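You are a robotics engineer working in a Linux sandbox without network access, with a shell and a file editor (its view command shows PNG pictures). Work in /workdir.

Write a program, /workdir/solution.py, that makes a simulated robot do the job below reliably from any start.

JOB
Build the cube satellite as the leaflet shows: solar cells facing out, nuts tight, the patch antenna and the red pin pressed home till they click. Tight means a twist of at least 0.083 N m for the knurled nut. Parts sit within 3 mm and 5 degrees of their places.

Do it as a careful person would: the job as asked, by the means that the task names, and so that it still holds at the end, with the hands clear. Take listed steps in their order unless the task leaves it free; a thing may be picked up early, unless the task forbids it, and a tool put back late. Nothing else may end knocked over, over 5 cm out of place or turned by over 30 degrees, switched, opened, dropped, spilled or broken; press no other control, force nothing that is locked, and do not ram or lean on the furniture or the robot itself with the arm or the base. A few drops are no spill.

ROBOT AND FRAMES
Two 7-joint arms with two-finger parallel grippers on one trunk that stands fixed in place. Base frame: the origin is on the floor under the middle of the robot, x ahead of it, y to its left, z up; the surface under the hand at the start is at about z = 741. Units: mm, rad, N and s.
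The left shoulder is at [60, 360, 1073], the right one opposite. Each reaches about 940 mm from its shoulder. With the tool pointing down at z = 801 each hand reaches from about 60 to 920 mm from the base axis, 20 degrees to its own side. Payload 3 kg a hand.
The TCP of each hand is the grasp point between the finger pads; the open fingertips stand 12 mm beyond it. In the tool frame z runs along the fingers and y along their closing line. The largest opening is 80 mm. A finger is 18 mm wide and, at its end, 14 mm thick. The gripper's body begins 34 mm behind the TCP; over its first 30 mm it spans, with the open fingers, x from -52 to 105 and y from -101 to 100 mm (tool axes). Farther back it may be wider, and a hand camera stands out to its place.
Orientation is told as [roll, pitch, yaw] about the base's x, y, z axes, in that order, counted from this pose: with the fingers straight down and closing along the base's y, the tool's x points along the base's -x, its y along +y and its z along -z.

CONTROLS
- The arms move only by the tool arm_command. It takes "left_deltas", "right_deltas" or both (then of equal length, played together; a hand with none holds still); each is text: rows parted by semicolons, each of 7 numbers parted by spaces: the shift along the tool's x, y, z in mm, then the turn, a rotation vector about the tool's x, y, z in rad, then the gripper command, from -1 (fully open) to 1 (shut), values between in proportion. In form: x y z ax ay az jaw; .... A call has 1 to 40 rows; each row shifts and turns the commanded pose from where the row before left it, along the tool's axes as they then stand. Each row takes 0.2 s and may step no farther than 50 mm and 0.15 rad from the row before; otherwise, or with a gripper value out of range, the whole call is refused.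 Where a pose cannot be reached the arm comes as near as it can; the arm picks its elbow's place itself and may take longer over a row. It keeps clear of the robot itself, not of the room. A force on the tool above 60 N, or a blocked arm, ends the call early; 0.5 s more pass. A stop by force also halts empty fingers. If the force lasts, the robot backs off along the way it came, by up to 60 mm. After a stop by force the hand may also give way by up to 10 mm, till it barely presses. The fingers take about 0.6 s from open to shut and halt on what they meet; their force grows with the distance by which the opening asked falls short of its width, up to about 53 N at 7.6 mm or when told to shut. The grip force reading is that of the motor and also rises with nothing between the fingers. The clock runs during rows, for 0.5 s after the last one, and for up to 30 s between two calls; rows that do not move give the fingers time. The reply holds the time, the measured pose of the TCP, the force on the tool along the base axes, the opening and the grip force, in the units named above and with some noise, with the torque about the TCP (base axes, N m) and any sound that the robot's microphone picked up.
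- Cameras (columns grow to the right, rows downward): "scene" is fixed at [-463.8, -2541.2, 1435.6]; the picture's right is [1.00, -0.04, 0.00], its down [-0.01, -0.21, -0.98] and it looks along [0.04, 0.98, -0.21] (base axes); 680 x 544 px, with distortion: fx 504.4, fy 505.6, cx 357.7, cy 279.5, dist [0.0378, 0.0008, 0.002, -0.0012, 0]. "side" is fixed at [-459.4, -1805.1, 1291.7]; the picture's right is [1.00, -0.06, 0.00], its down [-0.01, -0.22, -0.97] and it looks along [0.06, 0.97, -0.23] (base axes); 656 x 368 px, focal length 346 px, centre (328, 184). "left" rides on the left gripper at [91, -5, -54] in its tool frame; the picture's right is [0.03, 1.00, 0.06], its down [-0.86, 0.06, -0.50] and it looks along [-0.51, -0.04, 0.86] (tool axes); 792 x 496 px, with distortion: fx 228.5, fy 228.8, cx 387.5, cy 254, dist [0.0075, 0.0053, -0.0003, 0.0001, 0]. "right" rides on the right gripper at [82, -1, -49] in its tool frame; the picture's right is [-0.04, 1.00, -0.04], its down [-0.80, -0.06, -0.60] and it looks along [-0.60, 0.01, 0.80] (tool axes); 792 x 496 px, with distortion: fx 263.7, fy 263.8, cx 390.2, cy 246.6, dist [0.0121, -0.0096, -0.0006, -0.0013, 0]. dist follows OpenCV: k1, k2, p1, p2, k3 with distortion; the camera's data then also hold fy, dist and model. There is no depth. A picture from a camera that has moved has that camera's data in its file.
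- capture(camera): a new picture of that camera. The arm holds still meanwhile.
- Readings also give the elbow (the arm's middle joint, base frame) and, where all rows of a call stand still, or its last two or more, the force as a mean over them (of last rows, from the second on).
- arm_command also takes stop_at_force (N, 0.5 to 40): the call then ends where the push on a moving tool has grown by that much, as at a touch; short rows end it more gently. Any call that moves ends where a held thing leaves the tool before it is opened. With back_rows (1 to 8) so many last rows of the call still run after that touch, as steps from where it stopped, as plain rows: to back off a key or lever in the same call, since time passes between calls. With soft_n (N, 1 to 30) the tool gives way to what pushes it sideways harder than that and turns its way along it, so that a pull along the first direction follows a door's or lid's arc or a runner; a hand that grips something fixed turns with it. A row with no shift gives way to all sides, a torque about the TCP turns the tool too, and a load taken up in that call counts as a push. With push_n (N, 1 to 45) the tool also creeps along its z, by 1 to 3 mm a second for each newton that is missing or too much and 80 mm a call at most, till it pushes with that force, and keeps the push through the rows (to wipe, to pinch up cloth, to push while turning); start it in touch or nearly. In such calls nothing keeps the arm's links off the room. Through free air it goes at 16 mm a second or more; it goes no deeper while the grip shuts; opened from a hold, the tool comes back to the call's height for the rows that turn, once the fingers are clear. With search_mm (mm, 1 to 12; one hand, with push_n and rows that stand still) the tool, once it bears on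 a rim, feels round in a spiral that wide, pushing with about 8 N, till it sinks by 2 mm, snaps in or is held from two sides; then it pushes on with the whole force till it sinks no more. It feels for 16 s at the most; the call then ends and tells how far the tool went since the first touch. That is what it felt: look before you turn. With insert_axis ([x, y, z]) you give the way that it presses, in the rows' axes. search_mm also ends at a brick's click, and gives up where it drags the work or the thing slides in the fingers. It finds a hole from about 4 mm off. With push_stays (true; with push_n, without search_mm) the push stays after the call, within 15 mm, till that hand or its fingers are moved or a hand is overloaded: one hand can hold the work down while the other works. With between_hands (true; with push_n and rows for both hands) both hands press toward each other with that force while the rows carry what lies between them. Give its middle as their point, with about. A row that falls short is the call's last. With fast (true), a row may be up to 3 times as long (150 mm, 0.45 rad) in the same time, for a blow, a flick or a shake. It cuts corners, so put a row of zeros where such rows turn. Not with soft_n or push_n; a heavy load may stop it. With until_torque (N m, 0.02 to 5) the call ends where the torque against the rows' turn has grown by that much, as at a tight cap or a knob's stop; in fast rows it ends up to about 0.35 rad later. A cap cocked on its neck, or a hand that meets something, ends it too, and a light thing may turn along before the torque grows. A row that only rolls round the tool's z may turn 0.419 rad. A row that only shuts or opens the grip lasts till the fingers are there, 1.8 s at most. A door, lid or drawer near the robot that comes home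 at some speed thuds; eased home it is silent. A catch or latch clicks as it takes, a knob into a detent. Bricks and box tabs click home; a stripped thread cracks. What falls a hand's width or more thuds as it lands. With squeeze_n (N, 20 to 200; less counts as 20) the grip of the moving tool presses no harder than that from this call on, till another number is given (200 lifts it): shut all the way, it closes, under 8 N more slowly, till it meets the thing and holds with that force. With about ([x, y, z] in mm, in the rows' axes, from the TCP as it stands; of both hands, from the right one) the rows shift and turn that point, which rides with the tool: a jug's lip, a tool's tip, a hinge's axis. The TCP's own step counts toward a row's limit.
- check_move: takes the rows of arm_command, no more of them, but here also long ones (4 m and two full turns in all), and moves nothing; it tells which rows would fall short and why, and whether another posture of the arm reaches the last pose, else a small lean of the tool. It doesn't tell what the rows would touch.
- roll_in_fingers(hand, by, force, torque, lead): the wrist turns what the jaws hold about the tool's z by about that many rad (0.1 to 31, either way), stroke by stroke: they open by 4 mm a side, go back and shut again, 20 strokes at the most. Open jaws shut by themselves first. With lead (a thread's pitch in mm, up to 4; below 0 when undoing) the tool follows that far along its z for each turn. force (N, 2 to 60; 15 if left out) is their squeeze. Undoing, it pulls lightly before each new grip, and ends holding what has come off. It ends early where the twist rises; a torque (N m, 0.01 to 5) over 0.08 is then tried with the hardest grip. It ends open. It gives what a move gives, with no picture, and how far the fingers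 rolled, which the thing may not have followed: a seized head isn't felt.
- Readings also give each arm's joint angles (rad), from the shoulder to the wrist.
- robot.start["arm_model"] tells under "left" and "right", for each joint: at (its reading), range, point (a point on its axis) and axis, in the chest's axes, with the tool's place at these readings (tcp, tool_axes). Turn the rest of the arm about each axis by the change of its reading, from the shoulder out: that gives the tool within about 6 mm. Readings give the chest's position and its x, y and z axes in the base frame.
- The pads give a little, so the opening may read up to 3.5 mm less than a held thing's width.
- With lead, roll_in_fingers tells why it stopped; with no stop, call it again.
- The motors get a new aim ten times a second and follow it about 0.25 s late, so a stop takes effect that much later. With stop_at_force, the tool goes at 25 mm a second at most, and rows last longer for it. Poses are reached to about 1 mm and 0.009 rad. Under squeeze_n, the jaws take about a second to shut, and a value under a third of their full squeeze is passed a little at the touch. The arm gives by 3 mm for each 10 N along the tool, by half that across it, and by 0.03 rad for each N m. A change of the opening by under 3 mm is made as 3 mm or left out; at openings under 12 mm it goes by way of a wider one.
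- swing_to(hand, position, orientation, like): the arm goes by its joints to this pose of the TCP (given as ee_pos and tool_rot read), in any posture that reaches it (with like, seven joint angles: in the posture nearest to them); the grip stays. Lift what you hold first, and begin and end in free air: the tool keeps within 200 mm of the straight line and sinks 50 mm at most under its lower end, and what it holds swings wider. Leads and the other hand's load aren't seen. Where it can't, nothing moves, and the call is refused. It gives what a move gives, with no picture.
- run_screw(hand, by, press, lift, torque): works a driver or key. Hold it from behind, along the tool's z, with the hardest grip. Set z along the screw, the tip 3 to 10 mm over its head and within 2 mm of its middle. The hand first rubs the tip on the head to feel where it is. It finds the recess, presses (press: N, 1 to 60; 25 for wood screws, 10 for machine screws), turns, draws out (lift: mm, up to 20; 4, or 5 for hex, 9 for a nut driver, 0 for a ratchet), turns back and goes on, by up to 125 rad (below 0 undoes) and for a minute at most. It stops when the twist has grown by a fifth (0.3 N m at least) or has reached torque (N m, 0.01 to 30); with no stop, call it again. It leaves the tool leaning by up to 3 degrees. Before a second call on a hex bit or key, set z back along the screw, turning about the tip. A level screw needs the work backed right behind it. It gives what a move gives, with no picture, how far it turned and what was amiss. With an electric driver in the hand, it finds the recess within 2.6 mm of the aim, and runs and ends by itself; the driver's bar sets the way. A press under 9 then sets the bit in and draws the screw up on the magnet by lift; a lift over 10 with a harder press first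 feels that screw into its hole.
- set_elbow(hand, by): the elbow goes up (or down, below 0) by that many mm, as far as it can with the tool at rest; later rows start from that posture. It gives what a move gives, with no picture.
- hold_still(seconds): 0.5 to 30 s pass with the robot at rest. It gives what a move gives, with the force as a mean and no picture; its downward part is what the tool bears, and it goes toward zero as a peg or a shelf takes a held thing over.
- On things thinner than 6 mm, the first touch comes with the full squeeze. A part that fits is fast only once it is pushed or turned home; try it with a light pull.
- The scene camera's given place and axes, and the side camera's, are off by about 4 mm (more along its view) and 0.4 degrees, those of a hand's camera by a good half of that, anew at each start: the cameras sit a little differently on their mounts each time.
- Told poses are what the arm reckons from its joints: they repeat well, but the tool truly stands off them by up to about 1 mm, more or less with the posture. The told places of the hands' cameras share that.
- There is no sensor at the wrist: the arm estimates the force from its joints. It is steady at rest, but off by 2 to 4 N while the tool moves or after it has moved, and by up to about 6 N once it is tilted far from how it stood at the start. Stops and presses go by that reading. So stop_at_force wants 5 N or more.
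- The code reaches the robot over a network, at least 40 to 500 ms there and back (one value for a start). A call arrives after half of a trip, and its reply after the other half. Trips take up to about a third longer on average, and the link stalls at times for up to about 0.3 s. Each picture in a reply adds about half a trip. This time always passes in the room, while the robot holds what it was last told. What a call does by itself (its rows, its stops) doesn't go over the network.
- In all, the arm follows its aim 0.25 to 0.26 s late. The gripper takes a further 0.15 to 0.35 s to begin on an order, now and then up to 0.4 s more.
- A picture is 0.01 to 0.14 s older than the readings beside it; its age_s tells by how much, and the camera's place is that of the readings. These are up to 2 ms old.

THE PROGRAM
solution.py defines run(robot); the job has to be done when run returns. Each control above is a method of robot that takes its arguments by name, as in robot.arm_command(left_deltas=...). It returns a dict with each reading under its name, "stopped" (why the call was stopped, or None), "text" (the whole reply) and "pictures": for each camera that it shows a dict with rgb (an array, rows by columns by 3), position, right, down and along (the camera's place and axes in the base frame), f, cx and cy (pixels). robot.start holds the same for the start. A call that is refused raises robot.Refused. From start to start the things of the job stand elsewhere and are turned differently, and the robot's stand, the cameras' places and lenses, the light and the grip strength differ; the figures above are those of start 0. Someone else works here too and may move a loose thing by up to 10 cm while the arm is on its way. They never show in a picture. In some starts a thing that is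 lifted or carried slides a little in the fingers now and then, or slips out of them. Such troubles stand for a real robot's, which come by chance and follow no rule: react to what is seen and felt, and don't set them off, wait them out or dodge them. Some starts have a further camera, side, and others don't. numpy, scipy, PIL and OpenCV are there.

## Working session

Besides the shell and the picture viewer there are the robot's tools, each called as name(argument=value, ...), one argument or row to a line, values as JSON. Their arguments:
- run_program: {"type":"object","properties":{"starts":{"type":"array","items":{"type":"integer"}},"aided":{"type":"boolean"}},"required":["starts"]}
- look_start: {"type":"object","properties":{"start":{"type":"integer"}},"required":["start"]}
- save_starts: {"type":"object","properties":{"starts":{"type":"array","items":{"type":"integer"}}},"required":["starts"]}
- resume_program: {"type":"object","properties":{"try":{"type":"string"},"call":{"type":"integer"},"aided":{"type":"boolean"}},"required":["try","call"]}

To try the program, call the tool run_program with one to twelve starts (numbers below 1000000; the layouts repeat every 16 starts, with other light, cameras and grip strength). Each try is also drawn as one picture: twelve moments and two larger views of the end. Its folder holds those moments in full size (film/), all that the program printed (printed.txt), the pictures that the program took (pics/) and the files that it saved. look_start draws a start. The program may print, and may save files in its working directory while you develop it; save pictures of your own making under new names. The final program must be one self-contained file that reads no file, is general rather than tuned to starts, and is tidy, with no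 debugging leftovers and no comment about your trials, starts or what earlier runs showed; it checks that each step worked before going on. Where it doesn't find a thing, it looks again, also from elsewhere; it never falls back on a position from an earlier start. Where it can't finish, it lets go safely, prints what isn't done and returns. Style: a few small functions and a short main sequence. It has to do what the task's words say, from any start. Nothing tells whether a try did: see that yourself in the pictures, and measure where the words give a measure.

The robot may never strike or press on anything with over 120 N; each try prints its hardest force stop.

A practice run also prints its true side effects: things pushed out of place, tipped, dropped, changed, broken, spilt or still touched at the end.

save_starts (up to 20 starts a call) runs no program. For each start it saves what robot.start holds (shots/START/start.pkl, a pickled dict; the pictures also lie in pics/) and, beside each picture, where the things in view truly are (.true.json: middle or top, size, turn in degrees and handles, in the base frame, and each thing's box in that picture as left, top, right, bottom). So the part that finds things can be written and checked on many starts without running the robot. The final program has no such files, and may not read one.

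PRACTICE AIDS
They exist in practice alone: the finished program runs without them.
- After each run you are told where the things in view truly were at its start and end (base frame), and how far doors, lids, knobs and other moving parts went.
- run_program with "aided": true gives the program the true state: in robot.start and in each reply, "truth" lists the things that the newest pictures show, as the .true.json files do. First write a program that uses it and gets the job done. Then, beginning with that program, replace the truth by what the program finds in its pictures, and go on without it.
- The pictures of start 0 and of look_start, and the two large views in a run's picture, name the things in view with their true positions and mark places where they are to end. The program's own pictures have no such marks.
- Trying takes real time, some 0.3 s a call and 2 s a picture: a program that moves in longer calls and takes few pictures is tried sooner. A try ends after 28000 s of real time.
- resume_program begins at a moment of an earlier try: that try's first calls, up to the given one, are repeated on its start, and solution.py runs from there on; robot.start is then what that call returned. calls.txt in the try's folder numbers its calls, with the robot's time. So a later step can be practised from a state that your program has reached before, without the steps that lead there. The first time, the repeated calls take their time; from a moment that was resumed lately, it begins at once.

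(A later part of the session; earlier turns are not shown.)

```bash
cd /workdir && cat src/a_geom.py src/b_shape.py src/c_view.py
```

```text
"""Builds the cube satellite with two arms, guided by the hand cameras."""
import re
from contextlib import contextmanager, suppress
from dataclasses import dataclass, field, replace
from functools import cached_property, lru_cache
from itertools import product

import cv2
import numpy as np
from scipy import ndimage
from scipy.spatial.transform import Rotation

X, Y, Z = np.eye(3)


class Trouble(Exception):
    """A step that did not work out, but may be tried again."""


class Failure(Exception):
    """The job cannot go on."""


# ---------------------------------------------------------------- poses (4 x 4, mm)

def pose(position=(0, 0, 0), turn=(0, 0, 0)):
    T = np.eye(4)
    T[:3, :3], T[:3, 3] = cv2.Rodrigues(np.array(turn, float))[0], position
    return T


def shift(x=0.0, y=0.0, z=0.0):
    return pose((x, y, z))


def spin(angle, axis=Z):
    return pose(turn=angle * np.asarray(axis, float))


def inv(T):
    return np.linalg.inv(T)


def apply(T, points):
    return np.asarray(points, float) @ T[:3, :3].T + T[:3, 3]


def turn_of(T):
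    return Rotation.from_matrix(T[:3, :3]).as_rotvec()


def yaw_of(T):
    return np.arctan2(T[1, 0], T[0, 0])


def norm(v):
    return np.linalg.norm(v, axis=-1)


def unit(v):
    return v / np.maximum(norm(v), 1e-9)[..., None]


def wrap(angle, period=2 * np.pi):
    return (angle + period / 2) % period - period / 2


def between(start, goal, number):
    way, turn = (goal - start)[:3, 3], turn_of(goal @ inv(start))
    return np.array([pose(start[:3, 3] + t * way, t * turn) @ shift(*-start[:3, 3]) @ start
                     for t in np.linspace(0, 1, number)])


DOWN = spin(np.pi, Y)


# ---------------------------------------------------------------- shapes as edges and solid boxes

class Shape:
    """Edge samples (point, tangent, side seen from, outline radius) and boxes that hide things."""

    def __init__(self, pitch=2.5):
        self.pitch, self.edges, self.boxes = pitch, np.zeros((0, 10)), np.zeros((0, 2, 3))

    def add(self, points, tangent, side, radius=0.0):
        columns = [np.broadcast_to(c, points.shape) for c in (points, tangent, side)]
        self.edges = np.vstack([self.edges, np.hstack(columns + [np.full((len(points), 1), radius)])])
        return self

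    def line(self, a, b, side=0.0, radius=0.0):
        a, b = np.array(a, float), np.array(b, float)
        n = max(1, round(norm(b - a) / self.pitch))
        return self.add(a + np.outer((np.arange(n) + 0.5) / n, b - a), unit(b - a), side, radius)

    def ring(self, x, y, z, r, side=0):
        """A level circle: all of it, or only its near (side 1) or far (side -1) half as seen."""
        angle = np.linspace(0, 2 * np.pi, max(12, 2 * round(np.pi * r / self.pitch)), endpoint=False)
        out = np.outer(np.cos(angle), X) + np.outer(np.sin(angle), Y)
        return self.add([x, y, z] + r * out, np.cross(Z, out), side * out)

    def rect(self, xs, ys, z, side=0):
        for sign, x, y in zip((-1, 1), sorted(xs), sorted(ys)):
            self.line((x, ys[0], z), (x, ys[1], z), side * sign * X)
            self.line((xs[0], y, z), (xs[1], y, z), side * sign * Y)
        return self

    def solid(self, xs, ys, zs):
        self.boxes = np.concatenate([self.boxes, [np.sort([xs, ys, zs]).T]])
        return self

    def box(self, xs, ys, zs, plain=False):
        """A plain box has no visible edge between its top and its sides."""
        for x in xs:
            for y in ys:
                self.line((x, y, zs[0]), (x, y, zs[1]))
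        return self.rect(xs, ys, zs[1], -plain).rect(xs, ys, zs[0], 1).solid(xs, ys, zs)

    def barrel(self, x, y, r, zs):
        for side in (-r, r):
            self.line((x, y, zs[0]), (x, y, zs[1]), radius=side)
        return self.solid((x - 0.7 * r, x + 0.7 * r), (y - 0.7 * r, y + 0.7 * r), zs)

    def drum(self, x, y, r, zs, plain=False):
        return self.ring(x, y, zs[1], r, -plain).ring(x, y, zs[0], r, 1).barrel(x, y, r, zs)

    def join(self, other, T=np.eye(4), edges=True):
        """Takes in another shape; its boxes stay along the axes."""
        if edges:
            e = other.edges
            turned = (e[:, 3:9].reshape(-1, 2, 3) @ T[:3, :3].T).reshape(-1, 6)
            self.edges = np.vstack([self.edges, np.hstack([apply(T, e[:, :3]), turned, e[:, 9:]])])
        middles, halves = apply(T, other.boxes.mean(1)), np.ptp(other.boxes, axis=1) @ T[:3, :3].T ** 2 / 2
        self.boxes = np.concatenate([self.boxes, np.stack([middles - halves, middles + halves], 1)])
        return self

    @property
    def corners(self):
        return self.boxes[:, np.indices((2, 2, 2)).reshape(3, -1).T, [0, 1, 2]].reshape(-1, 3)

    @cached_property
    def radius(self):
        return norm(self.corners[:, :2]).max()

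    def hides(self, points, eye):
        """Which points lie behind a box, as seen from the eye (all in the shape's own axes)."""
        with np.errstate(divide="ignore", invalid="ignore"):
            t = (self.boxes[None] + [[0.15], [-0.15]] - points[:, None, None]) / (eye - points)[:, None, None]
        enter, leave = t.min(2).max(2), t.max(2).min(2)
        return ((enter < leave) & (leave > 0) & (enter < 1)).any(1)


def hand_shape(opening):
    """The hand in tool axes, a little oversize."""
    hand = Shape().solid((-34, 31), (-104, 104), (-125, -35))
    for side in (-1, 1):
        inner = side * (opening / 2 - 1.5)
        hand.solid((-11, 11), (inner, inner + side * 19), (-12, 13))
        hand.solid((-13, 13), (inner + side * 2, inner + side * 31), (-40, -8))
    return hand


def lattice(xs, ys, zs):
    return np.stack(np.meshgrid(xs, ys, zs), -1).reshape(-1, 3).astype(float)


@lru_cache
def hand_skin(opening):
    """Points on the fingers, the hand, its camera and the wrist, in tool axes."""
    finger = lattice(np.linspace(-9, 9, 6), np.linspace(0, 1, 7), np.linspace(-32, 12, 12))
    finger[:, 1] = opening / 2 + finger[:, 1] * (14 + 0.45 * np.maximum(-4 - finger[:, 2], 0))
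    across, middle = np.linspace(-101, 101, 52), range(-32, 33, 4)
    return np.vstack([finger, finger * [1, -1, 1], lattice(middle, across, [-34]), lattice(range(36, 113, 4), middle, [-34]),
                      lattice([-32, 32], across, range(-106, -34, 8)), lattice(range(-53, -32, 4), middle, [-45]),
                      lattice([-53], middle, range(-101, -45, 8)), lattice([-60, 60], range(-48, 49, 8), range(-250, -100, 12))])


# ---------------------------------------------------------------- pictures and edge fitting

@dataclass(eq=False)
class Thing:
    shape: Shape
    T: np.ndarray
    scale: float = 1.0
    kind: object = None
    support: float = 0.0

    def at(self, points):
        return apply(self.T, self.scale * np.asarray(points, float))

    def local(self, points):
        return apply(inv(self.T), points) / self.scale


def grain_of(image):
    """Edge strength (up to 1) times the cosine and sine of twice the direction across the edge."""
    gx, gy = (cv2.Sobel(image, -1, *d) / 8 / (0.5 + image.mean(2, keepdims=True) / 200) for d in ((1, 0), (0, 1)))
    grain = np.dstack([(gx * gx - gy * gy).sum(2), 2 * (gx * gy).sum(2)])
    size = np.maximum(norm(grain), 1e-6)[..., None]
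    return cv2.GaussianBlur(grain / size * size ** 0.5 / (size ** 0.5 + 12), (0, 0), 0.7)


class View:
    """One picture of a hand camera. `lens` holds the correction of the camera's told place."""

    def __init__(self, picture, lens, others=()):
        self.rgb, self.lens, self.others = picture["rgb"], lens, list(others)
        self.image = cv2.GaussianBlur(self.rgb.astype(np.float32), (0, 0), 0.7)
        self.told = shift(*picture["position"])
        axes = np.array([picture["right"], picture["down"], picture["along"]]).T
        self.told[:3, :3] = Rotation.from_matrix(axes).as_matrix()
        self.focal = np.array([picture["f"], picture.get("fy", picture["f"])])
        self.centre = np.array([picture["cx"], picture["cy"]])
        self.dist = np.array(picture.get("dist", np.zeros(5)), float)

    @property
    def T(self):
        return self.told @ self.lens

    def pixels(self, points, T=None):
        c = apply(inv(self.T if T is None else T), points)
        x, y = (np.clip(c[..., i] / np.maximum(c[..., 2], 1e-3), -2.6, 2.6) for i in (0, 1))
        k1, k2, p1, p2, k3 = self.dist
        r2 = x * x + y * y
        gain = 1 + r2 * (k1 + r2 * (k2 + r2 * k3))
        uv = np.stack([x * gain + 2 * p1 * x * y + p2 * (r2 + 2 * x * x),
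                       y * gain + p1 * (r2 + 2 * y * y) + 2 * p2 * x * y], -1) * self.focal + self.centre
        folded = (1 + r2 * (3 * k1 + r2 * (5 * k2 + 7 * r2 * k3)) < 0.3) | (r2 > 6.7)
        return np.where(folded[..., None], -1e3, uv)

    def rays(self, uv):
        flat = cv2.undistortPoints(np.reshape((uv - self.centre) / self.focal, (-1, 1, 2)), np.eye(3), self.dist)
        return unit(np.c_[flat[:, 0], np.ones(len(flat))] @ self.T[:3, :3].T)

    def sees(self, points, others=()):
        uv = self.pixels(points)
        seen = ((uv > 4) & (uv < np.array(self.rgb.shape[1::-1]) - 5)).all(-1)
        for thing in [*self.others, *others]:
            seen[seen] = ~thing.shape.hides(thing.local(points[seen]), thing.local(self.T[:3, 3]))
        return seen

    def sample(self, uv, image=None):
        uv = uv.astype(np.float32)
        return cv2.remap(self.image if image is None else image, uv[..., 0], uv[..., 1], cv2.INTER_LINEAR,
                         borderMode=cv2.BORDER_REPLICATE)

    def outline(self, thing, others=()):
        """The thing's visible edge points (own axes), with their pixels and normals in the picture."""
        e = thing.shape.edges
        sight = thing.local(self.T[:3, 3]) - e[:, :3]
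        points = e[:, :3] + e[:, 9:] * unit(np.cross(e[:, 3:6], sight))
        keep = (e[:, 6:9] * sight).sum(1) >= 0
        keep[keep] = self.sees(thing.at(points[keep]), [thing, *others])
        points = points[keep]
        uv = self.pixels(thing.at(points))
        along = self.pixels(thing.at(points + e[keep, 3:6])) - uv
        keep = norm(along) > 0.15
        return points[keep], uv[keep], unit(along[keep])[:, ::-1] * [1, -1]

    @cached_property
    def grain(self):
        return grain_of(self.image)

    @cached_property
    def clear(self):
        """1 where the hand and its load are not in the way."""
        uv = np.dstack(np.meshgrid(*(np.arange(1.5, size, 4) for size in self.rgb.shape[1::-1])))
        seen = self.sees(self.T[:3, 3] + 300 * self.rays(uv)).reshape(uv.shape[:2])
        return cv2.resize(ndimage.binary_erosion(seen).astype(np.float32), self.rgb.shape[1::-1])

    def match(self, uv, normal):
        """How well edges with these normals lie at these pixels: a mean over the last axis but one."""
        twice = np.stack([normal[..., 0] ** 2 - normal[..., 1] ** 2, 2 * normal[..., 0] * normal[..., 1]], -1)
        return (self.sample(uv, self.grain) * twice).sum(-1).mean(-1)

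    def edges_moved(self, uv, normal, reach):
        """Offset (px) and weight along each normal, for the best shift of the whole outline."""
        moves = np.mgrid[-reach:reach + 1, -reach:reach + 1].reshape(2, -1).T
        some = slice(None, None, 1 + len(uv) // 300)
        score = self.match(uv[some] + moves[:, None], normal[some]) / (1 + (norm(moves) / reach / 3) ** 2)
        return normal @ moves[score.argmax()], np.full(len(uv), 4 * max(score.max(), 0) ** 2)

    def edges_near(self, uv, normal, reach):
        """Offset (px) and weight of the clearest colour step along each normal."""
        steps = np.arange(-reach - 1.0, reach + 1.01, 0.5)
        line = uv[:, None] + steps[:, None] * normal[:, None]
        aside = normal[:, None, ::-1] * [1, -1]
        colour = sum(self.sample(line + k * aside) for k in (-1, 0, 1)) / 3
        slope = norm(colour[:, 2:] - colour[:, :-2]) / (0.5 + colour.mean((1, 2))[:, None] / 200)
        before, here, after = slope[:, :-2], slope[:, 1:-1], slope[:, 2:]
        peak = (here >= before) & (here > after)
        offset = steps[2:-2] + 0.25 * (after - before) / np.maximum(2 * here - before - after, 1e-6)
        worth = peak * here ** 2 / (here ** 2 + 10 ** 2)
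        best = np.arange(len(uv)), (worth * np.sqrt(here) / (1 + (1.5 * offset / reach) ** 2)).argmax(1)
        return np.where(peak[best], offset[best], 0), worth[best]


FLAT, STANDING = (5, 5, 0.3, 1e-4, 1e-4, 0.3, 1e-5), (3, 3, 0.5, 1e-4, 1e-4, 0.05, 1e-5)
NEAR = (3, 3, 2, 2, 1.5, 1.5)
FAR, WIDE = (12, 5, *NEAR), (24, 8, 4, *NEAR)


def fit(thing, views, spread=FLAT, reaches=FAR, others=(), axes=np.eye(3), lens_spread=(1e-6, 1e-6)):
    """A copy of the thing, moved till its edges lie on those in the pictures, with the share that does as support.

    spread: how far it may stray from its given pose (shift and turn in these axes, scale).
    reaches: how far edges are looked for in each round (px). lens_spread: the same as spread, for the camera's place.
    """
    lens = views[0].lens
    given, given_lens = thing, lens.copy()
    sigma = np.r_[spread, np.repeat(lens_spread, 3)]
    state = np.zeros(13)
    for reach in reaches:
        H, g, agree = np.diag(sigma ** -2.0), -state / sigma ** 2, [np.zeros(5)]
        for view in views:
            points, uv, normal = view.outline(thing, others)
            if len(points) < 3:
                continue
            offset, worth = (view.edges_moved if reach > 4 else view.edges_near)(uv, normal, reach)
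            J = edge_jacobian(view, thing, thing.at(points), normal)
            J[:, :6] = J[:, :6] @ np.kron(np.eye(2), axes)
            weight = worth / (1 + (reach <= 4) * (offset / (0.3 * reach)) ** 2) ** 2 / (0.4 + len(points) / 100)
            H += J.T @ (J * weight[:, None])
            g += J.T @ (weight * offset)
            agree.append(worth * (abs(offset) < 0.8))
        state += np.linalg.solve(H, g)
        T = pose(given.T[:3, 3] + axes @ state[:3], axes @ state[3:6]) @ shift(*-given.T[:3, 3]) @ given.T
        thing = replace(given, T=T, scale=given.scale * (1 + state[6]), support=np.concatenate(agree).mean())
        lens[:] = given_lens @ pose(state[7:10], state[10:])
    return thing


def best_of(things):
    return max(things, key=lambda thing: thing.support)


def edge_jacobian(view, thing, points, normal):
    """How far edge points move along their normals per change of the thing's pose and scale, and of the lens."""
    uv = view.pixels(points)
    grad = np.stack([((view.pixels(points + 0.05 * axis) - uv) * normal).sum(1) / 0.05 for axis in (X, Y, Z)], 1)
    arm, R = points - thing.T[:3, 3], view.T[:3, :3]
    return np.c_[grad, np.cross(arm, grad), (arm * grad).sum(1),
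                 -grad @ R, -np.cross(points - view.T[:3, 3], grad) @ R]
```

```bash
cd /workdir && cat src/d_parts.py src/e_arm.py
```

```text
# ---------------------------------------------------------------- the kit at its nominal size, each part as it lies

RODS = np.array([(-33, 30), (33, 34), (-33, -30), (33, -26)], float)
ROD_TIP, RAIL_TOP = 128.0, 120.7
SLOTS = [shift(0, y, 4.6) for y in (-31, 4, 39, 73)]
QUARTERS = [spin(k * np.pi / 2) for k in range(4)]


def on_side(height, middle=0.0):
    """Tips an upright part over, so that its axis lies along x at that height."""
    return shift(z=height) @ spin(np.pi / 2, Y) @ shift(z=-middle)


def frame_shape():
    frame = Shape(3).box((-64.4, 64.4), (-64.4, 64.4), (0, 6.8)).rect((-50, 50), (-50, 50), 16.1)
    frame.solid((-50, 50), (-50, 50), (6.8, 16.1)).join(Shape(1.5).box((-23.7, 23.7), (37.3, 42.2), (16.1, 20.3), True))
    rail = Shape(1).solid((42, 50), (42, 50), (16.1, RAIL_TOP - 8))
    for span in (41.4, 44.6), (44.6, 49.8):
        rail.rect(span, span, RAIL_TOP).solid(span, span, (16.1, RAIL_TOP))
    for quarter, (x, y) in zip(QUARTERS, RODS):
        frame.join(rail, quarter).join(Shape(1.5).drum(x, y, 4.25, (16.1, 20.3), True))
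        frame.barrel(x, y, 1.8, (20.3, ROD_TIP - 3)).solid((x - 1, x + 1), (y - 1, y + 1), (ROD_TIP - 3, ROD_TIP))
    return frame


def plate_shape(half, notch, zs, plain):
    side = Shape(2).solid((0, half), (-notch, notch), zs)
    for z, seen in zip(zs, (1, -plain)):
        side.line((half, -notch, z), (half, notch, z), seen * X)
        for sign in (-1, 1):
            side.line((notch, sign * notch, z), (half, sign * notch, z), seen * sign * Y)
    plate = Shape(1.2)
    for quarter in QUARTERS:
        plate.join(side, quarter)
    return plate


def board_shape(header):
    board = plate_shape(44, 40, (0, 1.8), True).join(Shape(2).box((-23.9, 23.9), (37.3, 42.5), (1.8, header), True))
    for x, y in RODS:
        board.ring(x, y, 2, 4.65).ring(x, y, 2, 2.25)
    return board


def battery_shape():
    cells = Shape(2).barrel(-9.5, 12.3, 9.4, (-30, 30)).barrel(9.5, 12.3, 9.4, (-30, 30))
    holder = Shape(2).rect((-19.8, 19.8), (-30.9, 30.9), 1.8, 1).solid((-19.8, 19.8), (-30.9, 30.9), (1.8, 11))
    return board_shape(29.3).join(cells, spin(np.pi / 2, X)).join(holder)


def chip_shape(header, x, y, plain):
    return board_shape(header).join(Shape(2).box((-x, x), (-y, y), (1.8, 15.5), plain))


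def deck_shape():
    deck = plate_shape(50, 40.9, (26.9, 30.4), False).join(Shape(2).drum(0, 0, 21.2, (30.4, 41.6)))
    deck.rect((-2.85, 2.85), (-2.85, 2.85), 48.9).solid((-2.85, 2.85), (-2.85, 2.85), (41.6, 48.9))
    deck.drum(0, -36, 5.9, (30.4, 35.9)).ring(0, -36, 35.9, 3.7)
    for x, y in RODS:
        deck.ring(x, y, 30.4, 2.2).solid((x - 4, x + 4), (y - 4, y + 4), (0, 27))
    return deck


def spacer_shape():
    spacer = Shape(1.5).solid((-3, 3), (-26, 26), (0, 23.6))
    for side in (-1, 1):
        spacer.ring(0, 30 * side, 27.6, 5).ring(0, 30 * side, 27, 2.35).line((3 * side, -24, 23.6), (3 * side, 24, 23.6))
        spacer.solid((-4, 4), (26 * side, 34 * side), (0, 27))
    return spacer


def lying_spacer_shape():
    upright = Shape(1.5).solid((-3, 3), (-26, 26), (4, 23.6))
    for y, z in (-30, 4), (30, 23.6):
        upright.barrel(0, y, 4.9, (0, 27.6)).ring(0, y, 0, 4.9).ring(0, y, 27.6, 4.9).line((-3, -25, z), (-3, 25, z))
    return Shape().join(upright, on_side(5, 13.8))


def panel_shape():
    flat = Shape(2).solid((-43, 43), (0.9, 92.8), (-1, 1)).line((-27, 87.3, 1), (27, 87.3, 1), Z)
    for side, y in (-1, 1), (1, 92.7):
        flat.line((35.7 * side, 15, 1), (35.7 * side, 79, 1), Z).line((35.7 * side, 79, 1), (27.4 * side, 87.3, 1), Z)
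        for radius in (-1, 1):
            flat.line((42.9 * side, 2, 0), (42.9 * side, 92, 0), radius=radius).line((-42, y, 0), (42, y, 0), radius=radius)
    return Shape().join(flat, spin(np.pi / 2, X))


def rack_shape(emptied):
    rack = Shape(3).box((-49.8, 49.8), (-90, 90), (0, 4.3), True).solid((-30, 30), (-50, 90), (4.3, 24.3))
    for slot in SLOTS[:emptied]:
        rack.join(Shape(6).line((-30, -0.5, 19.7), (30, -0.5, 19.7)).line((-30, 2.5, 19.7), (30, 2.5, 19.7)), slot)
    for slot in SLOTS[emptied:]:
        rack.join(Shape().solid((-46, 46), (-4, 4), (0, 94)), slot)
    return rack.join(Shape(1.5).ring(0, -74.6, 24.3, 8.9).ring(0, -74.6, 24.3, 2.7).solid((-6, 6), (-81, -68), (0, 24)))


def nut_shape():
    shank = Shape(2).ring(0, 0, 0, 4.8, 1).barrel(0, 0, 4.8, (0, 7.3))
    return Shape(1).ring(0, 0, 16.8, 7.5).ring(0, 0, 16.8, 2.2).solid((-6, 6), (-6, 6), (7.3, 16.8)).join(shank)


def upturned_nut_shape():
    return Shape(1).drum(0, 0, 7.6, (0, 9.5)).ring(0, 0, 16.8, 4.8).ring(0, 0, 16.8, 2.4).barrel(0, 0, 4.8, (9.5, 16.8))


def lying_nut_shape():
    upright = Shape(1).barrel(0, 0, 4.8, (0, 7.3)).barrel(0, 0, 7.7, (7.3, 16.8)).ring(0, 0, 0, 4.8).ring(0, 0, 16.8, 7.5)
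    return Shape().join(upright, on_side(7.7, 9))


def patch_shape():
    return Shape(1.5).box((-12.5, 12.5), (-12.5, 12.5), (0, 11.8))


def pin_shape():
    upright = Shape(1).barrel(0, 0, 2.2, (5, 20)).barrel(0, 0, 7, (-20.5, 2.5))
    return Shape().join(upright.ring(0, 0, -21.3, 6.5).ring(0, 0, 3.9, 6.5), on_side(7))


def above(value, limit):
    """A soft value > limit."""
    return np.clip(0.5 + (value / (limit + 1e-3) - 1) / 0.2, 0, 1)


def gold(r, g, b):
    return above(r, 1.35 * b) * above(g, 1.2 * b) * above(g, 0.55 * r)


def red(r, g, b):
    return above(r, 1.7 * g) * above(r, 1.4 * b)


def green(r, g, b):
    return above(g, 1.2 * r) * above(g, 0.98 * b)


def blue(r, g, b):
    return above(b, 1.3 * r) * above(b, 1.1 * g)


def grey(r, g, b):
    return above(np.minimum(np.minimum(r, g), b) + 5, 0.75 * np.maximum(np.maximum(r, g), b))


def white(r, g, b):
    return grey(r, g, b) * above(g, 85)


def spots(xs, ys):
    return np.array([(x, y) for x in xs for y in ys], float)


@dataclass(eq=False)
class Kind:
    """level: height of the outline to look for. turns: how often in a turn that outline repeats, and the part itself.

    spots: places at that level which have the colour. grips: (x, y, height of the fingertips, yaw, width).
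    fall: for a part that has fallen over, its usual axes in those in which it lies.
    """
    name: str
    count: int
    shape: Shape
    level: float
    turns: tuple
    colour: callable
    spots: np.ndarray
    grips: list
    fall: np.ndarray = field(default_factory=pose)


ACROSS = np.pi / 2
ROUND = np.arange(12) * np.pi / 12
CORNERS = np.vstack([spots((-39, -26, 26, 39), (-18, 18)), spots((-18, 18), (-39, -26, 26, 39))])
FRAME = Kind("frame", 1, frame_shape(), 11, (4, 1), grey, 1.46 * CORNERS,
             [(x, y, tips, yaw, width) for tips in (98, 111)
              for x, y, yaw, width in ((-29, 0, 0, 64), (29, 4, 0, 64), (0, -24, 1.63, 70), (0, 28, 1.63, 70))])
RACK = Kind("rack", 1, rack_shape(0), 3, (1, 1), white, spots((-44, -22, 22, 44), (-84, -72)),
            [*((0, -75, 11, yaw, 17.6) for yaw in ROUND), *((0, y, 11, ACROSS, 60) for y in (-41, -13, 22))])
BATTERY = Kind("battery board", 1, battery_shape(), 2, (4, 1), green, CORNERS,
               [(0, 0, 4.5, ACROSS, 39.6), (0, 40, 22.5, 0, 5.2)])
COMPUTER = Kind("computer board", 1, chip_shape(29.3, 17.9, 17.9, True), 2, (4, 1), blue, CORNERS,
                [(0, 0, 5, ACROSS, 35.8), (0, 40, 19.5, 0, 5.2)])
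RADIO = Kind("radio board", 1, chip_shape(10.8, 18.8, 19.8, False), 2, (4, 1), red, CORNERS,
             [(0, 0, 5, ACROSS, 37.6)])
DECK = Kind("antenna deck", 1, deck_shape(), 30, (4, 1), gold, CORNERS, [(0, 0, 33, yaw, 42.4) for yaw in ROUND[3:10]])
SPACER = Kind("spacer bar", 4, spacer_shape(), 25, (2, 2), grey, spots([0], range(-20, 21, 5)),
              [(0, 0, 10, ACROSS, 6), (3, 0, 10, 0, 70), (-3, 0, 10, 0, 70)])
PANEL = Kind("solar panel", 4, panel_shape(), 94, (2, 1), green, spots(range(-40, 41, 8), [0]), [(0, 0, 81, 0, 2)])
NUT = Kind("knurled nut", 4, nut_shape(), 17, (36, 36), gold, spots((-3, 3), (-3, 3)), [(0, 0, 10.5, yaw, 16) for yaw in ROUND])
PATCH = Kind("patch antenna", 1, patch_shape(), 12, (4, 4), white, spots((-9, 0, 9), (-9, 0, 9)),
             [(*aside * spin(yaw)[:2, 0], tips, yaw, 25) for yaw in (0, ACROSS) for aside, tips in ((0, 3), (-6, 3), (6, 3), (0, 9))])
PIN = Kind("red pin", 1, pin_shape(), 7, (1, 1), red, spots((-18, -12, -6, 0), (-3, 3)),
           [(-12, 0, 1.5, 0, 14), (-16, 0, 1.5, 0, 14), *((-9, 0, 1.5, yaw, 27) for yaw in (-0.9, -0.5, 0.5, 0.9)),
            *((0, y, 1.5, yaw, 44) for yaw in ROUND[5:8] for y in (-4, 0, 4))])
UPTURNED_NUT = Kind(NUT.name, 4, upturned_nut_shape(), 13, (36, 36), gold, spots((-4, 4), (-4, 4)),
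                    [(0, 0, 1.5, yaw, 16) for yaw in ROUND[::3]], pose(16.8 * Z, np.pi * Y))
LYING_NUT = Kind(NUT.name, 4, lying_nut_shape(), 8, (10, 1), gold, spots((-3, 3), (-2, 2)),
                 [(9, 0, 1.5, 0, 16), *((1, 0, 1.5, yaw, 22) for yaw in ROUND[3::3])], on_side(7.7, 9))
LYING_SPACER = Kind(SPACER.name, 4, lying_spacer_shape(), 7, (2, 2), grey, spots((-5, 5), (-18, 0, 18)),
                    [(10, 0, 1, 0, 70), (0, 0, 1, ACROSS, 20)], on_side(5, 13.8))
FALLEN = UPTURNED_NUT, LYING_NUT, LYING_SPACER


# ---------------------------------------------------------------- the arms

REST = np.eye(4)
FOREARM = np.array([(x, y, -66 + 0.4 * max(y - 100, -x - 10, 0)) for x in range(-60, 200, 10) for y in range(-70, 141, 10)
                    if y < 180 - 0.5 * x])
SCATTER = np.diag(np.repeat([0.33, 0.003], 3) ** 2)


class Arm:
    """One arm. T is the measured pose of its tool, aim the commanded one; load is what it holds, in the tool's axes."""

    def __init__(self, robot, side):
        self.robot, self.side = robot, side
        self.sign = 1 if side == "left" else -1
        self.shoulder = np.array(robot.start["chest position"]) + [60, 360 * self.sign, 0]
        self.lens, self.opening, self.load, self.clicked = np.eye(4), 80.0, None, False
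        self.read(robot.start)
        self.aim, self.doubt, self.posture = self.T, SCATTER, self.joints
        self.mount = inv(self.T) @ View(robot.start["pictures"][side], self.lens).told

    def read(self, reply):
        rotation = Rotation.from_euler("xyz", reply[f"{self.side}_tool_rot"]).as_rotvec()
        self.T = pose(reply[f"{self.side}_ee_pos"], rotation) @ DOWN
        self.width, self.joints = reply[f"{self.side}_gripper_width"], reply[f"{self.side}_joint angles"]
        self.clicked |= bool(re.search("heard:.*(snap|click)", reply["text"]))
        self.reply = reply

    @property
    def twisted(self):
        return abs(self.joints[2]) > 0.8

    def wrist(self, T):
        """For poses of the tool: how far the wrist is from the shoulder, and the last joint's angle from its middle."""
        x, y, z = np.moveaxis(inv(T)[..., :3, :] @ [*self.shoulder, 1] + 207 * Z, -1, 0)
        return np.hypot(np.hypot(x, y) - 88, z), wrap(-np.arctan2(y, x) - 0.785 * self.sign)

    def strain(self, T, slack=0.0):
        """Grows towards the limits of the arm's reach, and is infinite beyond them."""
        stretch, roll = self.wrist(T)
        strain = np.maximum(stretch - 680, 0) / 30 + np.maximum(abs(roll) - 2.3, 0) / 0.4
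        return np.where((stretch > 712 - slack) | (abs(roll) > 2.74 - slack / 70), np.inf, strain)

    def skin(self, T, opening):
        """For a pose of the tool: points on the hand, and under the forearm, which bulges inwards at the wrist."""
        elbow = self.shoulder
        for _ in range(3):
            back = unit(apply(inv(T), elbow) * [1, 1, 0])
            wrist = apply(T, 88 * back - 207 * Z)
            half = (wrist - self.shoulder) / 2
            elbow = self.shoulder + half + max(360 ** 2 - half @ half, 40 ** 2) ** 0.5 * Z
        along, inward = unit(elbow - wrist), self.sign * T[:3, :3] @ np.cross(back, Z)
        forearm = wrist + FOREARM @ [along, inward, self.sign * np.cross(along, inward)]
        return np.vstack([apply(T, hand_skin(opening)), forearm])

    def within_reach(self, T):
        """The pose, drawn towards the shoulder as far as need be."""
        while self.wrist(T)[0] > 710:
            T = shift(*5 * unit(self.shoulder - T[:3, 3])[:2]) @ T
        return T

    def steps(self, start, goal, stride):
        """Rows for a straight way, on which the last joint does not pass its stop."""
        across = np.cross(start[:3, 2], goal[:3, 2])
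        swing = unit(across) * np.arctan2(norm(across), start[:3, 2] @ goal[:3, 2])
        roll = yaw_of(inv(pose(turn=swing) @ start) @ goal)
        expected = self.wrist(goal)[1] - self.wrist(start)[1]
        roll = expected + wrap(roll - expected)
        way = goal[:3, 3] - start[:3, 3]
        n = int(max(norm(way) / stride, np.hypot(norm(swing), roll) / 0.145)) + 1
        poses = [pose(start[:3, 3] + t * way, t * swing) @ shift(*-start[:3, 3]) @ start @ spin(t * roll)
                 for t in np.linspace(0, 1, n + 1)]
        return [inv(a) @ b for a, b in zip(poses, poses[1:])]

    def row(self, step):
        """A step is a change of the pose, or a new opening of the fingers."""
        if np.isscalar(step):
            self.opening, step = min(step, 80), REST
        return " ".join(f"{value:.6f}" for value in (*step[:3, 3], *turn_of(step), 1 - self.opening / 40))

    def send(self, steps, **options):
        """Plays the steps; tells whether they ran to their end without the touch that the options ask for."""
        for first in range(0, len(steps), 40):
            rows = "; ".join(map(self.row, steps[first:first + 40]))
            self.read(self.robot.arm_command(**{f"{self.side}_deltas": rows}, **options))
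            stopped = self.reply["stopped"] or ""
            lost = self.load and (self.width < 0.2 or "left the tool" in stopped)
            if lost or (stopped and "stop_at_force" not in options):
                self.aim, self.load = self.T, None if lost else self.load
                raise Trouble("a thing slipped from the fingers" if lost else "the arm met something")
            if stopped:
                return False
        return True

    def track(self, goal):
        """Rows add up on a pose that is not told: a Kalman filter finds it in the readings, which scatter about it."""
        back = inv(goal) @ self.aim
        A = np.kron(np.eye(2), back[:3, :3])
        A[:3, 3:] = np.cross(back[:3, 3], back[:3, :3].T).T
        miss = inv(goal) @ self.T
        miss = np.r_[miss[:3, 3], turn_of(miss)]
        doubt = A @ self.doubt @ A.T + SCATTER * (1e4 if (miss ** 2 > 9 * SCATTER.diagonal()).any() else 0.01)
        gain = doubt @ inv(doubt + SCATTER)
        self.aim, self.doubt = goal @ pose(*np.split(gain @ miss, 2)), doubt - gain @ doubt

    def move(self, *goals, stride=45):
        """Goes through the poses, with a rest at each; tells whether it got there."""
        steps = []
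        for start, goal in zip((self.aim, *goals), goals):
            steps += self.steps(start, goal, stride) + [REST]
        self.send(steps)
        self.track(goals[-1])
        return norm((self.aim - goals[-1])[:3, 3]) < 0.5

    def settle(self, goal):
        if not any(self.move(goal) for _ in range(4)):
            raise Trouble("the arm did not get to its goal")

    def swing(self, goal):
        """Goes to the pose by the joints, back to a posture like the first one."""
        angles = Rotation.from_matrix((goal @ DOWN)[:3, :3]).as_euler("xyz")
        self.read(self.robot.swing_to(hand=self.side, position=goal[:3, 3].tolist(), orientation=angles.tolist(),
                                      like=list(self.posture)))
        self.aim, self.doubt = self.T, SCATTER

    def touch(self, way, force, stride=45):
        """Goes straight on till it meets something with that force; returns how much of the way is left."""
        start, self.aim = self.aim, shift(*way) @ self.aim
        if self.send(self.steps(start, self.aim, stride) + [REST], stop_at_force=force):
            return 0.0
        gone = unit(way) @ (self.T - start)[:3, 3]
        self.aim = shift(*gone * unit(way)) @ start
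        return norm(way) - gone

    def grip(self, opening, **options):
        self.send([opening, REST], **options)
        return self.width

    def feels_tight(self, start, squeeze):
        """Gives the nut between the fingers one stroke, and goes back; tells whether the twist rose on the way."""
        self.read(self.robot.roll_in_fingers(hand=self.side, by=1.15, force=squeeze, torque=0.13, lead=0.75))
        self.aim, self.doubt, tight = self.T, SCATTER, "torque asked" in self.reply["text"]
        self.opening = 21
        self.move(start)
        return tight

    def look(self):
        return self.view_of(self.robot.capture(camera=self.side))

    def view_of(self, reply):
        view = View(reply["pictures"][self.side], self.lens)
        view.tool = view.told @ inv(self.mount)
        view.others.append(Thing(hand_shape(self.width), view.tool))
        return view

    def facing(self, point, distance, yaw=0.0, lean=0.0):
        """The pose in which the camera looks straight at the point, the fingers leaning back by lean."""
        T = spin(yaw) @ spin(lean, Y) @ DOWN
        return shift(*(point - apply(T @ self.mount, distance * Z))) @ T
```

```bash
cd /workdir && cat src/f_find.py src/g_bench.py
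```

```text
# ---------------------------------------------------------------- finding things in views from above

CELL = 2.0
GRID = np.stack(np.meshgrid(np.arange(420, 1060, CELL), np.arange(-680, 680, CELL), [0.0], indexing="ij"), -1)[:, :, 0]


def cells(points):
    """The grid's indices under the points."""
    index = np.rint((points[..., :2] - GRID[0, 0, :2]) / CELL).astype(int)
    return tuple(np.moveaxis(np.clip(index, 0, np.array(GRID.shape[:2]) - 1), -1, 0))


def from_above(view, z):
    """The picture laid on the grid at that height, and how well it shows each cell."""
    uv = view.pixels(GRID + z * Z)
    sight = view.T[:3, 3] - GRID - z * Z
    weight = view.sample(uv, view.clear) * np.maximum(sight[..., 2], 0) ** 3 / norm(sight) ** 5
    return view.sample(uv), (1e5 * weight).astype(np.float32)


def stencil(kind, yaw, scale):
    """The kind's edges and coloured spots from above, to be laid over a grain and a colour map."""
    edges = kind.shape.edges
    edges = edges[(abs(edges[:, 2] - kind.level) < 7.5) & (abs(edges[:, 5]) < 0.7)]
    points = edges[:, :3] + edges[:, 9:] * np.cross(edges[:, 3:6], Z)
    half = int(scale * norm(points[:, :2]).max() / CELL) + 3
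    image = np.zeros((2 * half + 1, 2 * half + 1, 3), np.float32)
    copies = kind.turns[0] // kind.turns[1]
    for k in range(copies):
        R = spin(yaw + 2 * np.pi * k / kind.turns[0])[:2, :2]
        twice = 2 * np.arctan2(*(edges[:, 3:5] @ R.T).T) + np.pi
        for places, values in ((points[:, :2], np.c_[np.cos(twice), np.sin(twice), 0 * twice]), (kind.spots, Z)):
            index = np.rint(scale * places @ R.T / CELL).astype(int) + half
            np.add.at(image, tuple(index.T), values / len(places) / copies)
    return cv2.GaussianBlur(image, (0, 0), 0.5)


def likely_poses(kind, views, floor, scale, number, allowed=True):
    """The poses on the floor, with their scores, in which the kind's outline and colour match best."""
    total, weights = 0, 1e-3
    for view in views:
        image, weight = from_above(view, floor + scale * kind.level)
        total = total + weight[..., None] * np.dstack([grain_of(image), kind.colour(*cv2.split(image))])
        weights = weights + weight[..., None]
    maps = cv2.split((total / weights).astype(np.float32))
    period = 2 * np.pi / kind.turns[0]
    yaws = np.linspace(0, period, int(period * norm(kind.shape.edges[:, :2]).mean() / 3) + 1, endpoint=False)
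    scores = []
    for yaw in yaws:
        a, b, colour = (cv2.filter2D(m, -1, s) for m, s in zip(maps, cv2.split(stencil(kind, yaw, scale))))
        scores.append((a + b) * np.minimum(colour, 0.7) * allowed)
    score, best = np.max(scores, 0), np.argmax(scores, 0)
    peaks = np.argwhere((score == ndimage.maximum_filter(score, 5)) & (score > 0.4 * score.max()) & (score > 0.005))
    found = [(score[i, j], pose(GRID[i, j] + floor * Z, yaws[best[i, j]] * Z)) for i, j in peaks]
    return sorted(found, key=lambda one: -one[0])[:number]


def best_views(views, point, number=3):
    def merit(view):
        sight = view.T[:3, 3] - point
        return view.sees(point + 25 * np.array([X, Y, -X, -Y, 0 * Z])).mean() * sight[2] ** 3 / norm(sight) ** 5
    return sorted(views, key=merit)[-number:]


def colour_share(thing, views, others=()):
    """How many of the thing's spots show its colour, in the view that shows most."""
    kind = thing.kind
    points = thing.at(np.c_[kind.spots, np.full(len(kind.spots), kind.level)])
    shares = [kind.colour(*view.sample(view.pixels(points)[None])[0].T)[view.sees(points, others)] for view in views]
    return max(share.sum() / max(len(share), 1) for share in shares)


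def footprint(things, margin):
    mask = np.zeros(GRID.shape[:2], np.uint8)
    for thing in things:
        corners = cells(thing.at(thing.shape.corners))
        cv2.fillConvexPoly(mask, cv2.convexHull(np.int32(corners).T[:, ::-1].copy()), 1)
    return distance_to(mask) <= margin


def distance_to(mask):
    return CELL * cv2.distanceTransform((mask == 0).astype(np.uint8), cv2.DIST_L2, 5).clip(0, 1e3)


def bare_mat(views, table):
    """The cells in which the table's blue mat is seen, and the cells of the whole mat."""
    seen, weights = 0, 1e-3
    for view in views:
        image, weight = from_above(view, table)
        light = image.sum(2) + 1
        hue = image / light[..., None]
        bluish = (weight > 0.1 * weight.max()) & (hue[..., 2] > 1.15 * hue[..., 0])
        if bluish.sum() > 2000:
            mat = np.median(hue[bluish], 0)
            alike = (norm(hue - mat) < 0.5 * norm(mat - 1 / 3)) & (light > 0.55 * np.median(light[bluish]))
            seen, weights = seen + weight * alike, weights + weight
    bare = ndimage.binary_opening(seen / weights > 0.2, iterations=2)
    labels, _ = ndimage.label(bare)
    bare &= np.bincount(labels.ravel())[labels] > 3000
    outline = cv2.convexHull(np.int32(np.argwhere(bare)[:, ::-1]))
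    return bare, cv2.fillConvexPoly(np.zeros(bare.shape, np.uint8), outline, 1) > 0


# ---------------------------------------------------------------- what is known of the table and the things on it

SEEN, SLACK = 0.4, 4.0
LOOSE_KINDS = (RACK, DECK, RADIO, BATTERY, COMPUTER, PATCH, NUT, SPACER, PIN)


@dataclass
class Bench:
    """used: the parts that are built in, in the frame's nominal axes. bare, mat, ground: maps on the grid."""
    table: float = 755.0
    frame: Thing = None
    loose: list = field(default_factory=list)
    used: list = field(default_factory=list)
    bare: np.ndarray = None
    mat: np.ndarray = None
    ground: np.ndarray = 0.0
    rack_home: np.ndarray = None
    slack: float = 0.0

    @property
    def scale(self):
        return self.frame.scale

    @property
    def rack(self):
        if not self.all_of(RACK):
            raise Trouble("the rack is not to be seen")
        return self.all_of(RACK)[0]

    def draft(self):
        """A copy to plan with, which allows for the frame and the rack ending a little off their planned places."""
        return replace(self, frame=replace(self.frame), loose=[*map(replace, self.loose)], used=[*self.used], slack=SLACK)

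    def things(self, *without):
        return [thing for thing in (self.frame, *self.loose) if thing not in without]

    def all_of(self, kind):
        return [thing for thing in self.loose if thing.kind.name == kind.name]

    def built_in(self, kind):
        return sum(part.kind.name == kind.name for part in self.used)

    def missing(self, kind):
        return kind.count - len(self.all_of(kind)) - self.built_in(kind)

    def single_out_panel(self):
        """Makes the foremost panel in the rack a thing of its own."""
        slot, self.rack.shape = SLOTS[self.built_in(PANEL)], rack_shape(self.built_in(PANEL) + 1)
        self.loose.append(Thing(PANEL.shape, self.rack.T @ shift(*self.scale * slot[:3, 3]), self.scale, PANEL))

    def build_in(self, part, seat):
        self.loose.remove(part)
        self.used.append(replace(part, T=seat))
        self.frame.shape = Shape().join(self.frame.shape).join(part.shape, seat, edges=part.kind not in (PANEL, NUT, PIN))

    def find_frame(self, views):
        """Finds the empty frame, whose size and foot give the kit's scale and the table's height."""
        poses = [found for z in range(729, 754, 6) for found in likely_poses(FRAME, views, z, 0.96, 2)]
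        tries = []
        for _, T in sorted(poses, key=lambda one: -one[0])[:4]:
            near = best_views(views, T[:3, 3])
            for scale in (0.92, 0.96, 1.0):
                tries.append(fit(Thing(frame_shape(), T, scale, FRAME), near, (5, 5, 5, 1e-4, 1e-4, 0.1, 0.02)))
        best = best_of(tries)
        near = best_views(views, best.T[:3, 3])
        tries = [fit(replace(best, T=best.T @ turn), near, (5, 5, 5, 1e-4, 1e-4, 0.1, 0.02)) for turn in QUARTERS]
        self.frame = best_of(tries)
        self.table = self.frame.T[2, 3]
        return self.frame.support > SEEN

    def find_frame_again(self, views):
        """Finds the frame by its foot or, once that is on, by the deck."""
        mark = next((part for part in self.used if part.kind is DECK), Thing(None, np.eye(4), kind=FRAME))
        height, frame = self.scale * mark.T[2, 3], self.frame
        poses = likely_poses(mark.kind, views, self.table + height, self.scale, 3, self.mat)
        tries = [fit(replace(frame, T=T), best_views(views, T[:3, 3]))
                 for T in [frame.T, *(shift(z=-height) @ T @ turn for _, T in poses for turn in QUARTERS)]]
        best = max(tries, key=lambda one: one.support - 0.02 * abs(yaw_of(inv(frame.T) @ one.T)))
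        if best.support > SEEN:
            frame.T = best.T

    def find_loose(self, views, kept=()):
        former, self.loose = self.loose, [*kept]
        self.bare, self.mat = bare_mat(views, self.table)
        for kind in LOOSE_KINDS:
            self.find(kind, views, former)

    def map_trays(self):
        """Wide things that hide the mat are trays with a floor and a rim if parts lie on them, else rise like the leaflet."""
        standing = footprint([thing for thing in self.things() if thing.T[2, 3] < self.table + 2], 4)
        inside = distance_to(self.bare | standing | ~self.mat)
        wide, _ = ndimage.label((distance_to(inside > 68) < 100) & (inside > 0))
        trays = np.isin(wide, [wide[cells(thing.T[:3, 3])] for thing in self.loose])
        self.ground = (wide > 0) * np.where(trays, np.where(inside < 9, 11, 4), 5 + 1.5 * inside)

    def place_of(self, seat):
        """A pose that is given in the frame's nominal axes, in the base's."""
        return self.frame.T @ pose(self.scale * seat[:3, 3], turn_of(seat))

    def seat_at(self, place):
        seat = inv(self.frame.T) @ place
        return pose(seat[:3, 3] / self.scale, turn_of(seat))

    def room_under(self, points, things, aimed_at=None):
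        """By how much the points could sink before one of them touches something."""
        room = (points[:, 2] - self.table - self.ground[cells(points)]).min()
        for thing in things:
            low, high = thing.shape.boxes.transpose(1, 2, 0)
            near = points[points[:, 2] < thing.T[2, 3] + high[2].max() + room]
            margin = 1.5 + self.slack * (thing.kind in (FRAME, RACK) and thing is not aimed_at)
            near = near[np.hypot(*(near[:, :2] - thing.T[:2, 3]).T) < thing.shape.radius + 2 * margin]
            if len(near):
                x, y, z = thing.local(near).T[..., None]
                over = (x > low[0] - margin) & (x < high[0] + margin) & (y > low[1] - margin) & (y < high[1] + margin)
                room = np.min(thing.scale * (z - high[2])[over], initial=room)
        return room

    def floor_under(self, thing):
        around = footprint([thing], 10) & ~footprint([thing], 3)
        return self.table + 4 * (self.bare[around].mean() < 0.3)

    def sightings(self, kind, views, former):
        """Things of the kind, each with its merit, where the views suggest one or one lay before."""
        near_mat = distance_to(self.mat) <= 60 * (kind.name in (NUT.name, PIN.name))
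        allowed = near_mat & (GRID[..., 0] < 1000) & (self.ground < 12) & ~footprint(self.things(), 2)
        poses = likely_poses(kind, views, self.table + 2, self.scale, 2 * self.missing(kind) + 2, allowed)
        poses += [(1.25 * best, thing.T) for best, _ in poses[:1] for thing in former if thing.kind is kind]
        shape = rack_shape(self.built_in(PANEL)) if kind is RACK else kind.shape
        for score, T in poses:
            T = shift(z=self.floor_under(Thing(shape, T, self.scale)) - T[2, 3]) @ T
            for k in range(kind.turns[0] // kind.turns[1]):
                thing = Thing(shape, T @ spin(2 * np.pi * k / kind.turns[0]), self.scale, kind)
                thing = fit(thing, best_views(views, T[:3, 3]), reaches=FAR[1:], others=self.things())
                yield score * thing.support, thing

    def find(self, kind, views, former):
        """Adds the things of the kind, standing or fallen, that the views show and that are not known yet."""
        kinds = [one for one in (kind, *FALLEN) if one.name == kind.name and self.missing(kind)]
        seen = sorted((seen for one in kinds for seen in self.sightings(one, views, former)), key=lambda seen: -seen[0])
        for _, first in seen:
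            rivals = [thing for _, thing in seen if thing.kind is not first.kind and norm((thing.T - first.T)[:2, 3]) < 8]
            thing = best_of([first, *rivals])
            taken = footprint(self.things(), 2)[cells(thing.T[:3, 3])]
            if self.missing(kind) and not taken and thing.support > SEEN and colour_share(thing, views) > 0.4:
                self.loose.append(thing)
```

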